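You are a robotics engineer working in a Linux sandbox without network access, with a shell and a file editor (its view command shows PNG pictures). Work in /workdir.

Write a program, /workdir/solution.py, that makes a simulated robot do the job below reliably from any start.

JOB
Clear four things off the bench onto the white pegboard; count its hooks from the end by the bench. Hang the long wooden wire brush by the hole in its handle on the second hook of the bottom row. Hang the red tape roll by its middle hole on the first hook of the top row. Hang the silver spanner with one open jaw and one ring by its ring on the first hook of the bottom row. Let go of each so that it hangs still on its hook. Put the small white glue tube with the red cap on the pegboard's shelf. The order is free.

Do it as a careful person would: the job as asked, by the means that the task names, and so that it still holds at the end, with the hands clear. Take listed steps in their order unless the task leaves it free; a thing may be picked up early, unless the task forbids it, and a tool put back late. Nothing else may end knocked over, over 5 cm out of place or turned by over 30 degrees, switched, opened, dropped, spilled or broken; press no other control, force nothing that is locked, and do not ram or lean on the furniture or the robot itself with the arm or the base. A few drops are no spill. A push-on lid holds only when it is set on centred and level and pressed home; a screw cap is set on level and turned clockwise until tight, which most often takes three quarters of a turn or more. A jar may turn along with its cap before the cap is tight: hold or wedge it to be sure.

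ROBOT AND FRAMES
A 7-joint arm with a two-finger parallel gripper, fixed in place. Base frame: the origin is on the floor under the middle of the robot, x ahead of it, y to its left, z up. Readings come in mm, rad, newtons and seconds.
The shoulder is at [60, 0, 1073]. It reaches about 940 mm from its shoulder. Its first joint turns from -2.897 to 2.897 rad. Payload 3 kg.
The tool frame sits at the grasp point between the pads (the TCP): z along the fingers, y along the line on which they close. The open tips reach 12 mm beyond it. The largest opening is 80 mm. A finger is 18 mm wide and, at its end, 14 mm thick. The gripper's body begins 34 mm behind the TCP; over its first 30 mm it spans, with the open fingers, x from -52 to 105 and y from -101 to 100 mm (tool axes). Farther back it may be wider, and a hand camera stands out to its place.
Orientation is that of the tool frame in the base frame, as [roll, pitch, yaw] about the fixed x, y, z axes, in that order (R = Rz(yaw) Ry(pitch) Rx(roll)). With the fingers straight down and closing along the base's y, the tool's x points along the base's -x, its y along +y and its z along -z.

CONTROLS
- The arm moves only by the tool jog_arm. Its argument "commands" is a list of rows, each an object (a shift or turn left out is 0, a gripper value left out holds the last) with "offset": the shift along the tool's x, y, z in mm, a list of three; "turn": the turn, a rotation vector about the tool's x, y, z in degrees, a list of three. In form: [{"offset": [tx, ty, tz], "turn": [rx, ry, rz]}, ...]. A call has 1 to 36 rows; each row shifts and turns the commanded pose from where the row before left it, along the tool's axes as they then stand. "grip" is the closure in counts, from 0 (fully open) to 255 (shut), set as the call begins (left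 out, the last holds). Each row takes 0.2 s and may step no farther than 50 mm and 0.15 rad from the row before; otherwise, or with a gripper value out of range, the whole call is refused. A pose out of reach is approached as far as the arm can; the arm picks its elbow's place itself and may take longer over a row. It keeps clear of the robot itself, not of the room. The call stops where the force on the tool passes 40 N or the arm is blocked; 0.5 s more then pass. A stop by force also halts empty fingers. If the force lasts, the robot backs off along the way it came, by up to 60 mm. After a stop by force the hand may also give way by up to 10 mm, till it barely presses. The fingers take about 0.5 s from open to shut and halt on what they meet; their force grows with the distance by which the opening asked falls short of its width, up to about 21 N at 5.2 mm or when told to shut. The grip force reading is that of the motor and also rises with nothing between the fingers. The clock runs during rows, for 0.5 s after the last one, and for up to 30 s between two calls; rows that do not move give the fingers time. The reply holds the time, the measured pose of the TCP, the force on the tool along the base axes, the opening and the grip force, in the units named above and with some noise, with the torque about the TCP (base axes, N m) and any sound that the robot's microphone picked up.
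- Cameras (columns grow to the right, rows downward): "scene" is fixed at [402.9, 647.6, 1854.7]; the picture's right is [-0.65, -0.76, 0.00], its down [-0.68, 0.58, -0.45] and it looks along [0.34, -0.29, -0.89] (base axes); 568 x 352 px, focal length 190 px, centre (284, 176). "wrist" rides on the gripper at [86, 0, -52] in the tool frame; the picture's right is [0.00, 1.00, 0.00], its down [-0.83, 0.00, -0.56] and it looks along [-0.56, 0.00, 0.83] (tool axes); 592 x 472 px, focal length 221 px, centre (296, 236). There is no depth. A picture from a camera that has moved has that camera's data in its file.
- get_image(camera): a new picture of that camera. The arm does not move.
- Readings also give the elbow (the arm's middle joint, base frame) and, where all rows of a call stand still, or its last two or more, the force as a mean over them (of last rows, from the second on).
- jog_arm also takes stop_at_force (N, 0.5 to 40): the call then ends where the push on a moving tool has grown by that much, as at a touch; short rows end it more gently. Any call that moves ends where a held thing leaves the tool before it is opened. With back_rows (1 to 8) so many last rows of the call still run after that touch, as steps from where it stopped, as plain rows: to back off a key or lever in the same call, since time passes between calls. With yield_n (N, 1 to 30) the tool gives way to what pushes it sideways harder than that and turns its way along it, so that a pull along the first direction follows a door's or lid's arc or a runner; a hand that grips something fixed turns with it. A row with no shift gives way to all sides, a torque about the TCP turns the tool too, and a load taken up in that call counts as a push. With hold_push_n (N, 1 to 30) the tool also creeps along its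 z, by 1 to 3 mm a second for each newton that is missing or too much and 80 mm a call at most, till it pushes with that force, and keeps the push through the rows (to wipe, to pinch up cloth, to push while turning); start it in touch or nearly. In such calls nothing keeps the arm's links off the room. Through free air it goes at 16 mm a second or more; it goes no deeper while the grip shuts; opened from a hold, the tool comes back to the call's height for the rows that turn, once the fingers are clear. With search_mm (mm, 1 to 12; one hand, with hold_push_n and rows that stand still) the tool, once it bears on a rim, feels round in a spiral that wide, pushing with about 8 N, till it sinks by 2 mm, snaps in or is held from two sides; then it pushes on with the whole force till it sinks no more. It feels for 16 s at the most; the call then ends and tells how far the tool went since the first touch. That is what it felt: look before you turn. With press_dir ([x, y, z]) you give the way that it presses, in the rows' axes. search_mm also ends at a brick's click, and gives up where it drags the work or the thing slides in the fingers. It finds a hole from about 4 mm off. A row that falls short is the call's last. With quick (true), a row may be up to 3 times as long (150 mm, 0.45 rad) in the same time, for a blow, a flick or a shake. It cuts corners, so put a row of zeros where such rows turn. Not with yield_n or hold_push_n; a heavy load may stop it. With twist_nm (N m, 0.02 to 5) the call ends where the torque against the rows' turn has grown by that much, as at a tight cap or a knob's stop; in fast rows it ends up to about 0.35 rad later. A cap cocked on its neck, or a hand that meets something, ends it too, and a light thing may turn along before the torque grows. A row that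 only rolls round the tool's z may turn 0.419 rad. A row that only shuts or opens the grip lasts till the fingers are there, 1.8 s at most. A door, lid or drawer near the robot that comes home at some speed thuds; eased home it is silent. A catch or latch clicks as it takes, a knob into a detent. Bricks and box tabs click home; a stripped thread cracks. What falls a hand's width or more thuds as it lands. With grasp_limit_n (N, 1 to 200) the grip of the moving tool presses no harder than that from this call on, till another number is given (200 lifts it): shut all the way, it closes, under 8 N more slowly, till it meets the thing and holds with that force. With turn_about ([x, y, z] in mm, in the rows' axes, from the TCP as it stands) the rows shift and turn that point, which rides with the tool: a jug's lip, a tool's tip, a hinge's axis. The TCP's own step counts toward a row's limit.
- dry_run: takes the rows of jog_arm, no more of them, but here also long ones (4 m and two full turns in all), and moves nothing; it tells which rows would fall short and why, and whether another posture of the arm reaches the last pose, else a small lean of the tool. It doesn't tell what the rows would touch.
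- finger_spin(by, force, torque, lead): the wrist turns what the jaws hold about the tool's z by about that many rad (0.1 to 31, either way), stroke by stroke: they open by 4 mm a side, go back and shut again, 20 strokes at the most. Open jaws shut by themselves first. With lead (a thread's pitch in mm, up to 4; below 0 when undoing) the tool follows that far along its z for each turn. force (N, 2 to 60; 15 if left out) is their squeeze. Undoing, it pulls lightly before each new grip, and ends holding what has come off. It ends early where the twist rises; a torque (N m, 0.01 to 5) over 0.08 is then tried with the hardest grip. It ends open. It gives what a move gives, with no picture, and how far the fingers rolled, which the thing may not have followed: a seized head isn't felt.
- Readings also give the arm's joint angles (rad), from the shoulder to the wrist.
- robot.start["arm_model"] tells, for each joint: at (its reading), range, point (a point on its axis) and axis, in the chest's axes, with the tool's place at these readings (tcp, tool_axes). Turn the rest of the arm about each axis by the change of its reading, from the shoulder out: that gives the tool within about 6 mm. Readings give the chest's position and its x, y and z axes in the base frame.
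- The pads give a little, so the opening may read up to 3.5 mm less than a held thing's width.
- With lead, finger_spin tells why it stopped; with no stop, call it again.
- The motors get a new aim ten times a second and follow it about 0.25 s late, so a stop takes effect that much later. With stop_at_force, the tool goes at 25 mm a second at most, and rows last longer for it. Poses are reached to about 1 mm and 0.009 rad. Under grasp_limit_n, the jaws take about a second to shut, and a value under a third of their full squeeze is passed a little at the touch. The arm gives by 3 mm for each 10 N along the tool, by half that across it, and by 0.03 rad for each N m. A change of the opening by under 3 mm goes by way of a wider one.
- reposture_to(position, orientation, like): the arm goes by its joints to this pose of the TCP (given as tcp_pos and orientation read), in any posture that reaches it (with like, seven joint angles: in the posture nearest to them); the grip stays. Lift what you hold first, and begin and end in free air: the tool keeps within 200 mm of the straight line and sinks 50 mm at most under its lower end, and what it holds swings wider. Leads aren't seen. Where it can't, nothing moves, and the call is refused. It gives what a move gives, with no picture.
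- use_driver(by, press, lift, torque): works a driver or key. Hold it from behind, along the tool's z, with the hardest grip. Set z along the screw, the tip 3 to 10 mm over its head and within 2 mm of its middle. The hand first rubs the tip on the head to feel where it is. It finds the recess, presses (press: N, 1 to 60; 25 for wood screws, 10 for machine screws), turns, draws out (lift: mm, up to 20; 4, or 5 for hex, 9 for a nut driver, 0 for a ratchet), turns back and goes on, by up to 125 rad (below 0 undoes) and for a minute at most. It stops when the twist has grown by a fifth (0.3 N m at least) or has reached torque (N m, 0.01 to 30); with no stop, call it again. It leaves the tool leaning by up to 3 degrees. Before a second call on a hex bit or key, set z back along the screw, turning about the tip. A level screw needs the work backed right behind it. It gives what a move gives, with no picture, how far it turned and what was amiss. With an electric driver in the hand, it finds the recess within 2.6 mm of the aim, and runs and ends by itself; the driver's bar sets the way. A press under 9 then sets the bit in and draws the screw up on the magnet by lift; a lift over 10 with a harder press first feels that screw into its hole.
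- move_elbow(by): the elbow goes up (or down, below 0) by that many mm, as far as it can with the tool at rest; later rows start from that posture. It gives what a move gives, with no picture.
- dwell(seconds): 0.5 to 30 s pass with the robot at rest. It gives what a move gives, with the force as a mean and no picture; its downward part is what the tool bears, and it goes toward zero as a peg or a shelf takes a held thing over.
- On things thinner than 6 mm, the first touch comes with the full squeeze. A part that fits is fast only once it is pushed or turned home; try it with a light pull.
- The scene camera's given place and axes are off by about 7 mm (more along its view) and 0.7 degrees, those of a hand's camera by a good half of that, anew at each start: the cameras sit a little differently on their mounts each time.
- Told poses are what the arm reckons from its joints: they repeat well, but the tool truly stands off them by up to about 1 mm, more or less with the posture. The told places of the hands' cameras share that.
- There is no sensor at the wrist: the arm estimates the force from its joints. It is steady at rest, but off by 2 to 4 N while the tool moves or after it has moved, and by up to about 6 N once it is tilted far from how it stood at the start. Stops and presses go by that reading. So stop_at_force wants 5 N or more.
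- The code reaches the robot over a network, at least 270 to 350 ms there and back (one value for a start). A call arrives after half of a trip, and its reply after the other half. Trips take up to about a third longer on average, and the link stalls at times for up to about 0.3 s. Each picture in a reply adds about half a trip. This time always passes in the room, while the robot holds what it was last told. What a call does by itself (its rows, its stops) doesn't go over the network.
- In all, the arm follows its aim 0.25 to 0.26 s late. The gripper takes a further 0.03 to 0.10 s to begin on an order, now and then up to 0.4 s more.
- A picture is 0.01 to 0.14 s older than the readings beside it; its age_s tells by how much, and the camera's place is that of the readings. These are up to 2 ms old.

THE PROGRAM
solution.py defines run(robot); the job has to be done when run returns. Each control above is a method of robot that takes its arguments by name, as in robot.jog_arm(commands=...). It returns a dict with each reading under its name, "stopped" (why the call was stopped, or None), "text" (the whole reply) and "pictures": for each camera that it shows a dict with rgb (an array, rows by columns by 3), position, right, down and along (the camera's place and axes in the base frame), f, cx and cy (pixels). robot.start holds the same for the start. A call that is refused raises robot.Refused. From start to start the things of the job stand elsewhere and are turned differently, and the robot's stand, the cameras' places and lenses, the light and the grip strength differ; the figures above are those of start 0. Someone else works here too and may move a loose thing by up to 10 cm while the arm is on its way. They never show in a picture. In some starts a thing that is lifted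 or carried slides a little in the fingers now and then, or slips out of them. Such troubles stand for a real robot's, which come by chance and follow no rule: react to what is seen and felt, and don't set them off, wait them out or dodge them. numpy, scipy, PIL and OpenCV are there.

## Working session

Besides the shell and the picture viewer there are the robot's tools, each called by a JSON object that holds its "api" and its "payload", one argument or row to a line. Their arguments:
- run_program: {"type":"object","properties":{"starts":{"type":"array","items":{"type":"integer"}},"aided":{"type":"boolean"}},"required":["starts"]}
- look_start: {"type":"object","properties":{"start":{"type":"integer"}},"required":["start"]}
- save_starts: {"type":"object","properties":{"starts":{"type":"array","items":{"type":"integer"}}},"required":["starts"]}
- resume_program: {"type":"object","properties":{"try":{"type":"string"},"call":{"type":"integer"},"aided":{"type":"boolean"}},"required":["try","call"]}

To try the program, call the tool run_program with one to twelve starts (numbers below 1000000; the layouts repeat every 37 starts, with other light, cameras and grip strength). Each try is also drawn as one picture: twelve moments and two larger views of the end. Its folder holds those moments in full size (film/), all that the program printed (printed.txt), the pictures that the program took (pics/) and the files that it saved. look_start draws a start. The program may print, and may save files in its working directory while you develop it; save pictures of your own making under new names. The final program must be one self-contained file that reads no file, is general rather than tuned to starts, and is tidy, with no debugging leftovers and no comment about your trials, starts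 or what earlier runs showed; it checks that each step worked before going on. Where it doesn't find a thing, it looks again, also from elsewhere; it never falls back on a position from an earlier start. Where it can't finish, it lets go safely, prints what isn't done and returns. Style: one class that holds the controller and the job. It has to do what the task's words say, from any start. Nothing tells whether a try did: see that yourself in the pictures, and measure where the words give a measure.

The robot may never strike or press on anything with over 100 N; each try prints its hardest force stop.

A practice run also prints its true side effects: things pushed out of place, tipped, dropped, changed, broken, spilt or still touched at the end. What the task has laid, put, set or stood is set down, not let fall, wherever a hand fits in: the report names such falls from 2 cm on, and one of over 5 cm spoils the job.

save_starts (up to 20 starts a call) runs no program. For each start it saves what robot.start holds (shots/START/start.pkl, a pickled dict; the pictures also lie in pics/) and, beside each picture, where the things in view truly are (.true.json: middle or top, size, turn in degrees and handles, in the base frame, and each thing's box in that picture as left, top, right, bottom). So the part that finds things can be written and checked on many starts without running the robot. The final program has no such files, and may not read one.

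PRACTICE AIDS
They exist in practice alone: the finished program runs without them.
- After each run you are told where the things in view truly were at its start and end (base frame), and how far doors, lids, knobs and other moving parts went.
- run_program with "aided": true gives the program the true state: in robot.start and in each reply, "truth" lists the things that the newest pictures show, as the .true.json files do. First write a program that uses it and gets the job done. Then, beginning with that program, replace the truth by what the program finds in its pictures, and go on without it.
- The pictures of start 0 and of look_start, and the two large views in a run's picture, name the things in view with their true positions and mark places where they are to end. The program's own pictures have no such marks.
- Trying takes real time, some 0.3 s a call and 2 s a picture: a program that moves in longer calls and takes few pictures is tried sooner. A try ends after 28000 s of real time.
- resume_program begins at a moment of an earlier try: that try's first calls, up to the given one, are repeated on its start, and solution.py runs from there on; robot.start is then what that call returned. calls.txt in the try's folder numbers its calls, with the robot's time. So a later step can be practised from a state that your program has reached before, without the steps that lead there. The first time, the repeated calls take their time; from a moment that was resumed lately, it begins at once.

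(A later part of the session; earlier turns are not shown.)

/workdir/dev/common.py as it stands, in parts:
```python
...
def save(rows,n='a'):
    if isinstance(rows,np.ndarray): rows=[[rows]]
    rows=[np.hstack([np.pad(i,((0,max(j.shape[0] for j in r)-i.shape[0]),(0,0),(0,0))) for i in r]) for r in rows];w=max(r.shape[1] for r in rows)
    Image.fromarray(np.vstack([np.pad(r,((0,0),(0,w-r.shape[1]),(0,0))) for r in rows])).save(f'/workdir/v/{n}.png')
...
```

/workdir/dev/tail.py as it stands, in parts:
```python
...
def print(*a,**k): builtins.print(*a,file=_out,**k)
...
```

View /workdir/v/s156_still.png

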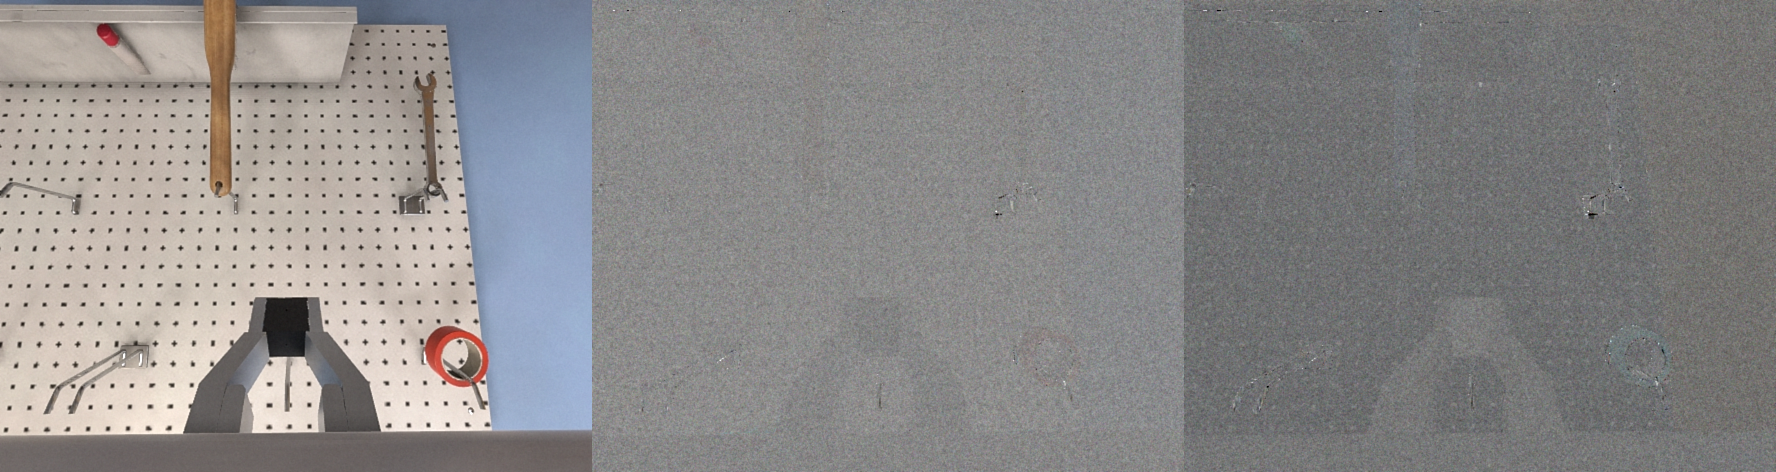

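```bash
cd /workdir && cp solution.py solution_v39.py && rm -rf src_v39 && cp -r src src_v39 && grep -c "DEBUG\|open(\|pickle\|truth" solution.py; md5sum solution.py
```

```text
0
0fabf86fd6210ba9854fa9b9314db0e0  solution.py
```

{"api": "run_program", "payload": {
  "starts": [167,168,169,170,171,172,173,175,176,177,178,179]
}}

```text
start 167: the program ran to its end; ended at 519 s after 307 calls; force stops 0; side effects: none; picture: runs/039_start167/film.png
truly, at the start (base frame, mm): wire brush middle [127.0, 483.0, 840.0], turned 36.0 degrees; bottom second pegboard hook top [709.0, -136.0, 1303.0], turned -90.0 degrees; insulating tape roll middle [519.0, 580.0, 829.0], turned -43.0 degrees; top left pegboard hook top [703.0, 118.0, 1507.0], turned -90.0 degrees; spanner middle [498.0, 448.0, 824.0], turned 172.0 degrees; bottom left pegboard hook top [726.0, 118.0, 1302.0], turned -90.0 degrees; glue tube middle [317.0, 444.0, 826.0], turned -141.0 degrees; pegboard shelf top [710.0, -250.0, 1108.0], turned -90.0 degrees
truly, at the end (base frame, mm): wire brush middle [661.0, -136.0, 1181.0], turned -179.0 degrees; bottom second pegboard hook top [709.0, -136.0, 1303.0], turned -90.0 degrees; insulating tape roll middle [695.0, 118.0, 1489.0], turned 89.0 degrees; top left pegboard hook top [703.0, 118.0, 1507.0], turned -90.0 degrees; spanner middle [722.0, 128.0, 1220.0], turned -164.0 degrees; bottom left pegboard hook top [726.0, 118.0, 1302.0], turned -90.0 degrees; glue tube middle [710.0, -275.0, 1114.0], turned -180.0 degrees; pegboard shelf top [710.0, -250.0, 1108.0], turned -90.0 degrees
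truly, parts that move: magnifier lens turns from 0 (shut) to 55 (open) degrees: 0 at the start, 0 to 0 on the way, 0 at the end

start 168: the program ran to its end; ended at 489 s after 309 calls; force stops 0; side effects: none; picture: runs/039_start168/film.png
truly, at the start (base frame, mm): wire brush middle [347.0, 540.0, 840.0], turned -179.0 degrees; bottom second pegboard hook top [709.0, -36.0, 1303.0], turned -90.0 degrees; insulating tape roll middle [529.0, 596.0, 829.0], turned -88.0 degrees; top left pegboard hook top [703.0, 218.0, 1507.0], turned -90.0 degrees; spanner middle [683.0, 593.0, 824.0], turned 11.0 degrees; bottom left pegboard hook top [726.0, 218.0, 1302.0], turned -90.0 degrees; glue tube middle [59.0, 513.0, 826.0], turned 178.0 degrees; pegboard shelf top [710.0, -150.0, 1108.0], turned -90.0 degrees
truly, at the end (base frame, mm): wire brush middle [661.0, -39.0, 1181.0], turned -176.0 degrees; bottom second pegboard hook top [709.0, -36.0, 1303.0], turned -90.0 degrees; insulating tape roll middle [695.0, 219.0, 1489.0], turned -99.0 degrees; top left pegboard hook top [703.0, 218.0, 1507.0], turned -90.0 degrees; spanner middle [722.0, 228.0, 1220.0], turned -164.0 degrees; bottom left pegboard hook top [726.0, 218.0, 1302.0], turned -90.0 degrees; glue tube middle [712.0, -176.0, 1114.0], turned 1.0 degrees; pegboard shelf top [710.0, -150.0, 1108.0], turned -90.0 degrees
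truly, parts that move: magnifier lens turns from 0 (shut) to 55 (open) degrees: 0 at the start, 0 to 0 on the way, 0 at the end

start 169: the program ran to its end; ended at 556 s after 348 calls; force stops 0; side effects: none; picture: runs/039_start169/film.png
truly, at the start (base frame, mm): wire brush middle [278.0, 716.0, 840.0], turned -93.0 degrees; bottom second pegboard hook top [659.0, -36.0, 1303.0], turned -90.0 degrees; insulating tape roll middle [378.0, 684.0, 829.0], turned -121.0 degrees; top left pegboard hook top [653.0, 218.0, 1507.0], turned -90.0 degrees; spanner middle [552.0, 482.0, 824.0], turned -174.0 degrees; bottom left pegboard hook top [676.0, 218.0, 1302.0], turned -90.0 degrees; glue tube middle [188.0, 609.0, 826.0], turned -51.0 degrees; pegboard shelf top [660.0, -150.0, 1108.0], turned -90.0 degrees
truly, at the end (base frame, mm): wire brush middle [611.0, -33.0, 1181.0], turned 176.0 degrees; bottom second pegboard hook top [659.0, -36.0, 1303.0], turned -90.0 degrees; insulating tape roll middle [644.0, 219.0, 1489.0], turned -74.0 degrees; top left pegboard hook top [653.0, 218.0, 1507.0], turned -90.0 degrees; spanner middle [672.0, 229.0, 1220.0], turned -164.0 degrees; bottom left pegboard hook top [676.0, 218.0, 1302.0], turned -90.0 degrees; glue tube middle [660.0, -175.0, 1114.0], turned 1.0 degrees; pegboard shelf top [660.0, -150.0, 1108.0], turned -90.0 degrees
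Setback: the held thing left the tool; the commanded pose is now the measured one

start 170: the program ran to its end; ended at 604 s after 357 calls; force stops 0; side effects: none; picture: runs/039_start170/film.png
truly, at the start (base frame, mm): wire brush middle [143.0, 456.0, 840.0], turned -178.0 degrees; bottom second pegboard hook top [709.0, -136.0, 1303.0], turned -90.0 degrees; insulating tape roll middle [500.0, 547.0, 829.0], turned 77.0 degrees; top left pegboard hook top [703.0, 118.0, 1507.0], turned -90.0 degrees; spanner middle [695.0, 364.0, 824.0], turned -8.0 degrees; bottom left pegboard hook top [726.0, 118.0, 1302.0], turned -90.0 degrees; glue tube middle [509.0, 436.0, 826.0], turned 158.0 degrees; pegboard shelf top [710.0, -250.0, 1108.0], turned -90.0 degrees
truly, at the end (base frame, mm): wire brush middle [661.0, -135.0, 1181.0], turned -179.0 degrees; bottom second pegboard hook top [709.0, -136.0, 1303.0], turned -90.0 degrees; insulating tape roll middle [695.0, 118.0, 1489.0], turned -93.0 degrees; top left pegboard hook top [703.0, 118.0, 1507.0], turned -90.0 degrees; spanner middle [723.0, 129.0, 1220.0], turned -165.0 degrees; bottom left pegboard hook top [726.0, 118.0, 1302.0], turned -90.0 degrees; glue tube middle [710.0, -276.0, 1114.0], turned -180.0 degrees; pegboard shelf top [710.0, -250.0, 1108.0], turned -90.0 degrees
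truly, parts that move: magnifier lens turns from 0 (shut) to 55 (open) degrees: 0 at the start, 0 to 0 on the way, 0 at the end
Setback: the glue tube slipped out of the fingers
Setback: stopped in row 7: the held thing left the tool; the commanded pose is now the measured one

start 171: the program ran to its end; ended at 661 s after 411 calls; force stops 0; side effects: none; picture: runs/039_start171/film.png
truly, at the start (base frame, mm): wire brush middle [188.0, 522.0, 840.0], turned 40.0 degrees; bottom second pegboard hook top [759.0, -136.0, 1303.0], turned -90.0 degrees; insulating tape roll middle [488.0, 555.0, 829.0], turned 9.0 degrees; top left pegboard hook top [753.0, 118.0, 1507.0], turned -90.0 degrees; spanner middle [726.0, 506.0, 824.0], turned 163.0 degrees; bottom left pegboard hook top [776.0, 118.0, 1302.0], turned -90.0 degrees; glue tube middle [374.0, 511.0, 826.0], turned 40.0 degrees; pegboard shelf top [760.0, -250.0, 1108.0], turned -90.0 degrees
truly, at the end (base frame, mm): wire brush middle [711.0, -137.0, 1181.0], turned -180.0 degrees; bottom second pegboard hook top [759.0, -136.0, 1303.0], turned -90.0 degrees; insulating tape roll middle [746.0, 118.0, 1489.0], turned 98.0 degrees; top left pegboard hook top [753.0, 118.0, 1507.0], turned -90.0 degrees; spanner middle [770.0, 129.0, 1220.0], turned -167.0 degrees; bottom left pegboard hook top [776.0, 118.0, 1302.0], turned -90.0 degrees; glue tube middle [759.0, -276.0, 1114.0], turned 1.0 degrees; pegboard shelf top [760.0, -250.0, 1108.0], turned -90.0 degrees
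truly, parts that move: stripper handle turns from 0 (shut) to 22 (open) degrees: -0 at the start, -0 to -0 on the way, -0 at the end
Setback: the wire brush slipped out of the fingers
Setback: the spanner slipped out of the fingers

start 172: the program ran to its end; ended at 567 s after 343 calls; force stops 0; side effects: none; picture: runs/039_start172/film.png
truly, at the start (base frame, mm): wire brush middle [445.0, 209.0, 840.0], turned 99.0 degrees; bottom second pegboard hook top [441.0, -633.0, 1303.0], turned -135.0 degrees; insulating tape roll middle [706.0, 0.0, 829.0], turned 97.0 degrees; top left pegboard hook top [616.0, -448.0, 1507.0], turned -135.0 degrees; spanner middle [821.0, -282.0, 824.0], turned -132.0 degrees; bottom left pegboard hook top [632.0, -465.0, 1302.0], turned -135.0 degrees; glue tube middle [722.0, 109.0, 826.0], turned 154.0 degrees; pegboard shelf top [361.0, -715.0, 1108.0], turned -135.0 degrees
truly, at the end (base frame, mm): wire brush middle [407.0, -599.0, 1181.0], turned 135.0 degrees; bottom second pegboard hook top [441.0, -633.0, 1303.0], turned -135.0 degrees; insulating tape roll middle [611.0, -444.0, 1489.0], turned 48.0 degrees; top left pegboard hook top [616.0, -448.0, 1507.0], turned -135.0 degrees; spanner middle [637.0, -456.0, 1220.0], turned 155.0 degrees; bottom left pegboard hook top [632.0, -465.0, 1302.0], turned -135.0 degrees; glue tube middle [343.0, -732.0, 1114.0], turned 135.0 degrees; pegboard shelf top [361.0, -715.0, 1108.0], turned -135.0 degrees
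truly, parts that move: magnifier lens turns from 0 (shut) to 55 (open) degrees: 0 at the start, 0 to 0 on the way, 0 at the end; stripper handle turns from 0 (shut) to 22 (open) degrees: -0 at the start, -0 to -0 on the way, -0 at the end

start 173: the program ran to its end; ended at 492 s after 313 calls; force stops 0; side effects: none; picture: runs/039_start173/film.png
truly, at the start (base frame, mm): wire brush middle [452.0, 241.0, 840.0], turned 171.0 degrees; bottom second pegboard hook top [406.0, -597.0, 1303.0], turned -135.0 degrees; insulating tape roll middle [750.0, -124.0, 829.0], turned -73.0 degrees; top left pegboard hook top [580.0, -413.0, 1507.0], turned -135.0 degrees; spanner middle [610.0, -112.0, 824.0], turned -49.0 degrees; bottom left pegboard hook top [597.0, -430.0, 1302.0], turned -135.0 degrees; glue tube middle [645.0, 102.0, 826.0], turned 8.0 degrees; pegboard shelf top [326.0, -679.0, 1108.0], turned -135.0 degrees; magnifier lens middle [989.0, -1.0, 1149.0], turned to 0.0 degrees (shut 0.0, open 55.0)
truly, at the end (base frame, mm): wire brush middle [371.0, -564.0, 1181.0], turned 136.0 degrees; bottom second pegboard hook top [406.0, -597.0, 1303.0], turned -135.0 degrees; insulating tape roll middle [576.0, -408.0, 1488.0], turned 47.0 degrees; top left pegboard hook top [580.0, -413.0, 1507.0], turned -135.0 degrees; spanner middle [602.0, -420.0, 1220.0], turned 149.0 degrees; bottom left pegboard hook top [597.0, -430.0, 1302.0], turned -135.0 degrees; glue tube middle [310.0, -699.0, 1114.0], turned -44.0 degrees; pegboard shelf top [326.0, -679.0, 1108.0], turned -135.0 degrees
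truly, parts that move: magnifier lens turns from 0 (shut) to 55 (open) degrees: 0 at the start, 0 to 0 on the way, 0 at the end

start 175: the program ran to its end; ended at 554 s after 336 calls; force stops 0; side effects: none; picture: runs/039_start175/film.png
truly, at the start (base frame, mm): wire brush middle [442.0, 284.0, 840.0], turned -110.0 degrees; bottom second pegboard hook top [476.0, -597.0, 1303.0], turned -135.0 degrees; insulating tape roll middle [808.0, 70.0, 829.0], turned 160.0 degrees; top left pegboard hook top [651.0, -413.0, 1507.0], turned -135.0 degrees; spanner middle [808.0, -144.0, 824.0], turned 10.0 degrees; bottom left pegboard hook top [668.0, -430.0, 1302.0], turned -135.0 degrees; glue tube middle [648.0, 177.0, 826.0], turned 49.0 degrees; pegboard shelf top [396.0, -679.0, 1108.0], turned -135.0 degrees
truly, at the end (base frame, mm): wire brush middle [443.0, -563.0, 1181.0], turned 135.0 degrees; bottom second pegboard hook top [476.0, -597.0, 1303.0], turned -135.0 degrees; insulating tape roll middle [646.0, -408.0, 1488.0], turned -45.0 degrees; top left pegboard hook top [651.0, -413.0, 1507.0], turned -135.0 degrees; spanner middle [671.0, -419.0, 1220.0], turned 150.0 degrees; bottom left pegboard hook top [668.0, -430.0, 1302.0], turned -135.0 degrees; glue tube middle [378.0, -696.0, 1114.0], turned 135.0 degrees; pegboard shelf top [396.0, -679.0, 1108.0], turned -135.0 degrees
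truly, parts that move: magnifier lens turns from 0 (shut) to 55 (open) degrees: 0 at the start, 0 to 0 on the way, 0 at the end
Setback: the tape roll is not where it was

start 176: the program ran to its end; ended at 495 s after 309 calls; force stops 0; side effects: none; picture: runs/039_start176/film.png
truly, at the start (base frame, mm): wire brush middle [177.0, 434.0, 840.0], turned 2.0 degrees; bottom second pegboard hook top [709.0, -136.0, 1303.0], turned -90.0 degrees; insulating tape roll middle [520.0, 547.0, 829.0], turned 65.0 degrees; top left pegboard hook top [703.0, 118.0, 1507.0], turned -90.0 degrees; spanner middle [673.0, 547.0, 824.0], turned 73.0 degrees; bottom left pegboard hook top [726.0, 118.0, 1302.0], turned -90.0 degrees; glue tube middle [134.0, 519.0, 826.0], turned 18.0 degrees; pegboard shelf top [710.0, -250.0, 1108.0], turned -90.0 degrees
truly, at the end (base frame, mm): wire brush middle [661.0, -134.0, 1181.0], turned 179.0 degrees; bottom second pegboard hook top [709.0, -136.0, 1303.0], turned -90.0 degrees; insulating tape roll middle [696.0, 118.0, 1489.0], turned -151.0 degrees; top left pegboard hook top [703.0, 118.0, 1507.0], turned -90.0 degrees; spanner middle [723.0, 129.0, 1220.0], turned -166.0 degrees; bottom left pegboard hook top [726.0, 118.0, 1302.0], turned -90.0 degrees; glue tube middle [706.0, -276.0, 1114.0], turned -180.0 degrees; pegboard shelf top [710.0, -250.0, 1108.0], turned -90.0 degrees

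start 177: the program ran to its end; ended at 538 s after 334 calls; force stops 0; side effects: none; picture: runs/039_start177/film.png
truly, at the start (base frame, mm): wire brush middle [148.0, 578.0, 840.0], turned -105.0 degrees; bottom second pegboard hook top [709.0, -86.0, 1303.0], turned -90.0 degrees; insulating tape roll middle [557.0, 628.0, 829.0], turned 87.0 degrees; top left pegboard hook top [703.0, 168.0, 1507.0], turned -90.0 degrees; spanner middle [687.0, 501.0, 824.0], turned 125.0 degrees; bottom left pegboard hook top [726.0, 168.0, 1302.0], turned -90.0 degrees; glue tube middle [377.0, 497.0, 826.0], turned 28.0 degrees; pegboard shelf top [710.0, -200.0, 1108.0], turned -90.0 degrees
truly, at the end (base frame, mm): wire brush middle [661.0, -88.0, 1181.0], turned -178.0 degrees; bottom second pegboard hook top [709.0, -86.0, 1303.0], turned -90.0 degrees; insulating tape roll middle [695.0, 168.0, 1489.0], turned -104.0 degrees; top left pegboard hook top [703.0, 168.0, 1507.0], turned -90.0 degrees; spanner middle [721.0, 178.0, 1220.0], turned -162.0 degrees; bottom left pegboard hook top [726.0, 168.0, 1302.0], turned -90.0 degrees; glue tube middle [708.0, -226.0, 1114.0], turned -180.0 degrees; pegboard shelf top [710.0, -200.0, 1108.0], turned -90.0 degrees
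truly, parts that move: magnifier lens turns from 0 (shut) to 55 (open) degrees: 0 at the start, 0 to 0 on the way, 0 at the end

start 178: the program ran to its end; ended at 766 s after 445 calls; force stops 0; side effects: none; picture: runs/039_start178/film.png
truly, at the start (base frame, mm): wire brush middle [212.0, 596.0, 840.0], turned 156.0 degrees; bottom second pegboard hook top [559.0, 64.0, 1303.0], turned -90.0 degrees; insulating tape roll middle [156.0, 777.0, 829.0], turned -179.0 degrees; top left pegboard hook top [553.0, 318.0, 1507.0], turned -90.0 degrees; spanner middle [510.0, 611.0, 824.0], turned 143.0 degrees; bottom left pegboard hook top [576.0, 318.0, 1302.0], turned -90.0 degrees; glue tube middle [-11.0, 732.0, 826.0], turned -174.0 degrees; pegboard shelf top [560.0, -50.0, 1108.0], turned -90.0 degrees
truly, at the end (base frame, mm): wire brush middle [511.0, 71.0, 1181.0], turned 170.0 degrees; bottom second pegboard hook top [559.0, 64.0, 1303.0], turned -90.0 degrees; insulating tape roll middle [546.0, 318.0, 1489.0], turned 101.0 degrees; top left pegboard hook top [553.0, 318.0, 1507.0], turned -90.0 degrees; spanner middle [571.0, 329.0, 1220.0], turned -168.0 degrees; bottom left pegboard hook top [576.0, 318.0, 1302.0], turned -90.0 degrees; glue tube middle [573.0, -75.0, 1117.0], turned 0.0 degrees; pegboard shelf top [560.0, -50.0, 1108.0], turned -90.0 degrees
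Setback: the held thing left the tool; the commanded pose is now the measured one
Setback: the tape roll slipped out of the fingers
Setback: the wire brush is not where it was
Setback: the held thing left the tool; the commanded pose is now the measured one
Setback: the wire brush slipped out of the fingers
Setback: stopped in row 15: the held thing left the tool; the commanded pose is now the measured one

start 179: the program ran to its end; ended at 651 s after 374 calls; force stops 0; side effects: none; picture: runs/039_start179/film.png
truly, at the start (base frame, mm): wire brush middle [508.0, 313.0, 840.0], turned -67.0 degrees; bottom second pegboard hook top [441.0, -562.0, 1303.0], turned -135.0 degrees; insulating tape roll middle [779.0, 93.0, 829.0], turned -16.0 degrees; top left pegboard hook top [616.0, -378.0, 1507.0], turned -135.0 degrees; spanner middle [890.0, -97.0, 824.0], turned -162.0 degrees; bottom left pegboard hook top [632.0, -394.0, 1302.0], turned -135.0 degrees; glue tube middle [713.0, 119.0, 826.0], turned 45.0 degrees; pegboard shelf top [361.0, -644.0, 1108.0], turned -135.0 degrees
truly, at the end (base frame, mm): wire brush middle [407.0, -528.0, 1181.0], turned 135.0 degrees; bottom second pegboard hook top [441.0, -562.0, 1303.0], turned -135.0 degrees; insulating tape roll middle [611.0, -373.0, 1489.0], turned 48.0 degrees; top left pegboard hook top [616.0, -378.0, 1507.0], turned -135.0 degrees; spanner middle [637.0, -385.0, 1220.0], turned 154.0 degrees; bottom left pegboard hook top [632.0, -394.0, 1302.0], turned -135.0 degrees; glue tube middle [338.0, -658.0, 1117.0], turned 135.0 degrees; pegboard shelf top [361.0, -644.0, 1108.0], turned -135.0 degrees
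truly, parts that move: magnifier lens turns from 0 (shut) to 55 (open) degrees: 0 at the start, 0 to 0 on the way, 0 at the end; stripper handle turns from 0 (shut) to 22 (open) degrees: -0 at the start, -0 to -0 on the way, -0 at the end
Setback: the held thing left the tool; the commanded pose is now the measured one
Setback: stopped in row 14: the held thing left the tool; the commanded pose is now the measured one
```

```bash
cd /workdir && md5sum solution.py runs/039_start179/solution.py && cat runs/039_*/printed.txt | grep -c "slipped\|left the tool"; grep -l "slipped\|left the tool" runs/039_*/printed.txt | wc -l; cat runs/039_*/printed.txt | grep -c "Not done\|Gave up"; python - <<'E'
import glob,numpy as np,cv2
from PIL import Image,ImageDraw
ds=sorted(glob.glob('/workdir/runs/039_*'));W=Image.new('RGB',(480*4,430*3))
for i,d in enumerate(ds):
    fs=sorted(glob.glob(d+'/pics/*wrist.png'))
    im=Image.open(fs[-1]).convert('RGB').crop((40,0,520,430));ImageDraw.Draw(im).text((425,5),d[-3:],fill=(255,255,0));W.paste(im,(480*(i%4),430*(i//4)))
    g=[cv2.GaussianBlur(np.array(Image.open(f).convert('L')).astype('f4'),(0,0),1.5) for f in fs[-4:]]
    print(d[-3:],'changed pixels',[int((abs(a*g[0].mean()/a.mean()-g[0])>18).sum()) for a in g[1:]])
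W.save('/workdir/v/ends039.png')
E
```

```text
0fabf86fd6210ba9854fa9b9314db0e0  solution.py
0fabf86fd6210ba9854fa9b9314db0e0  runs/039_start179/solution.py
12
5
0
167 changed pixels [0, 0, 0]
168 changed pixels [1, 0, 0]
169 changed pixels [0, 0, 0]
170 changed pixels [9, 0, 7]
171 changed pixels [0, 0, 0]
172 changed pixels [0, 0, 0]
173 changed pixels [0, 0, 0]
175 changed pixels [0, 0, 0]
176 changed pixels [0, 0, 0]
177 changed pixels [0, 0, 0]
178 changed pixels [0, 0, 0]
179 changed pixels [0, 0, 0]
```

View /workdir/v/ends039.png

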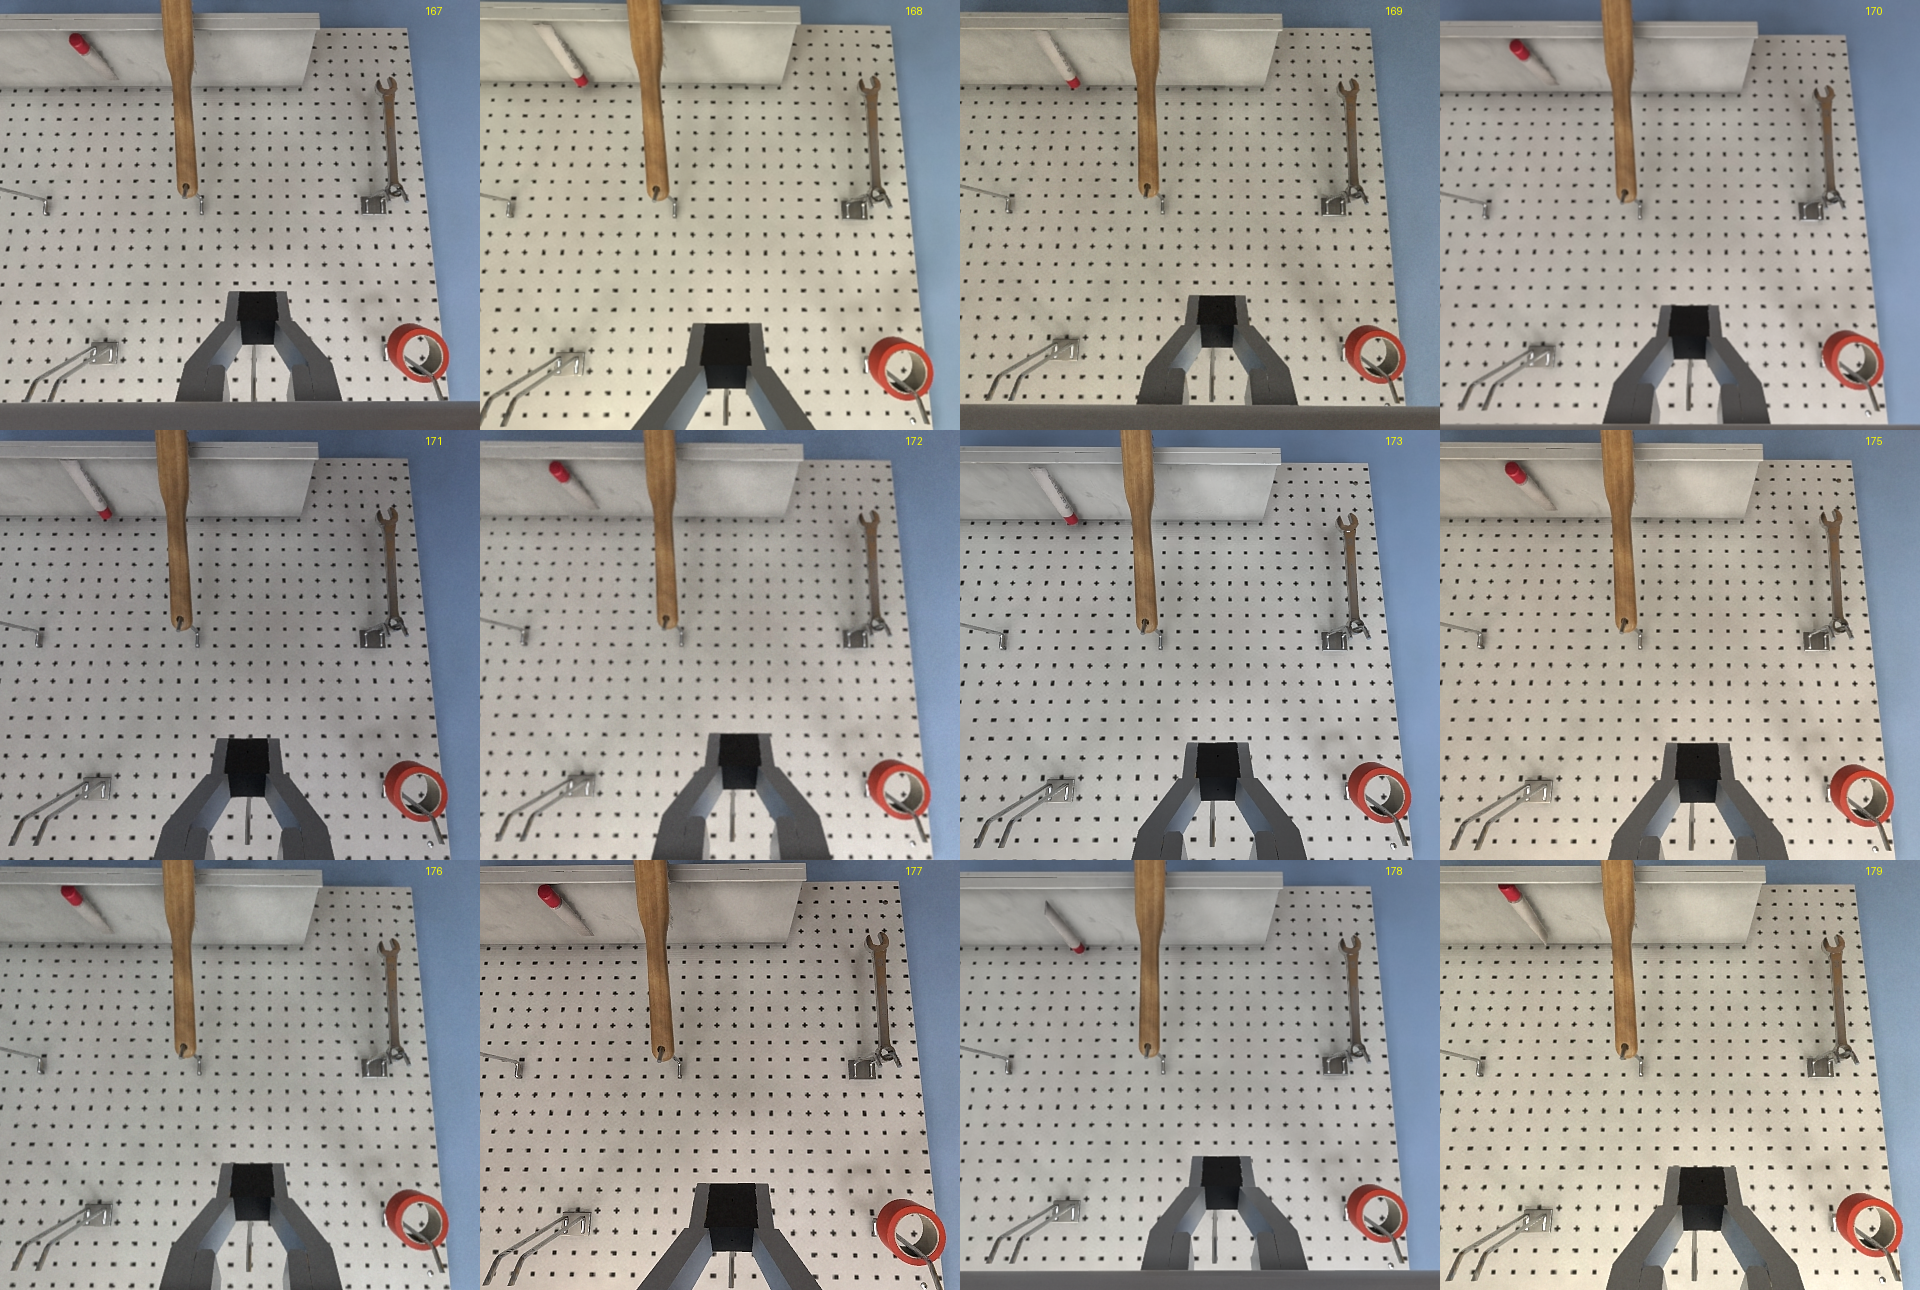

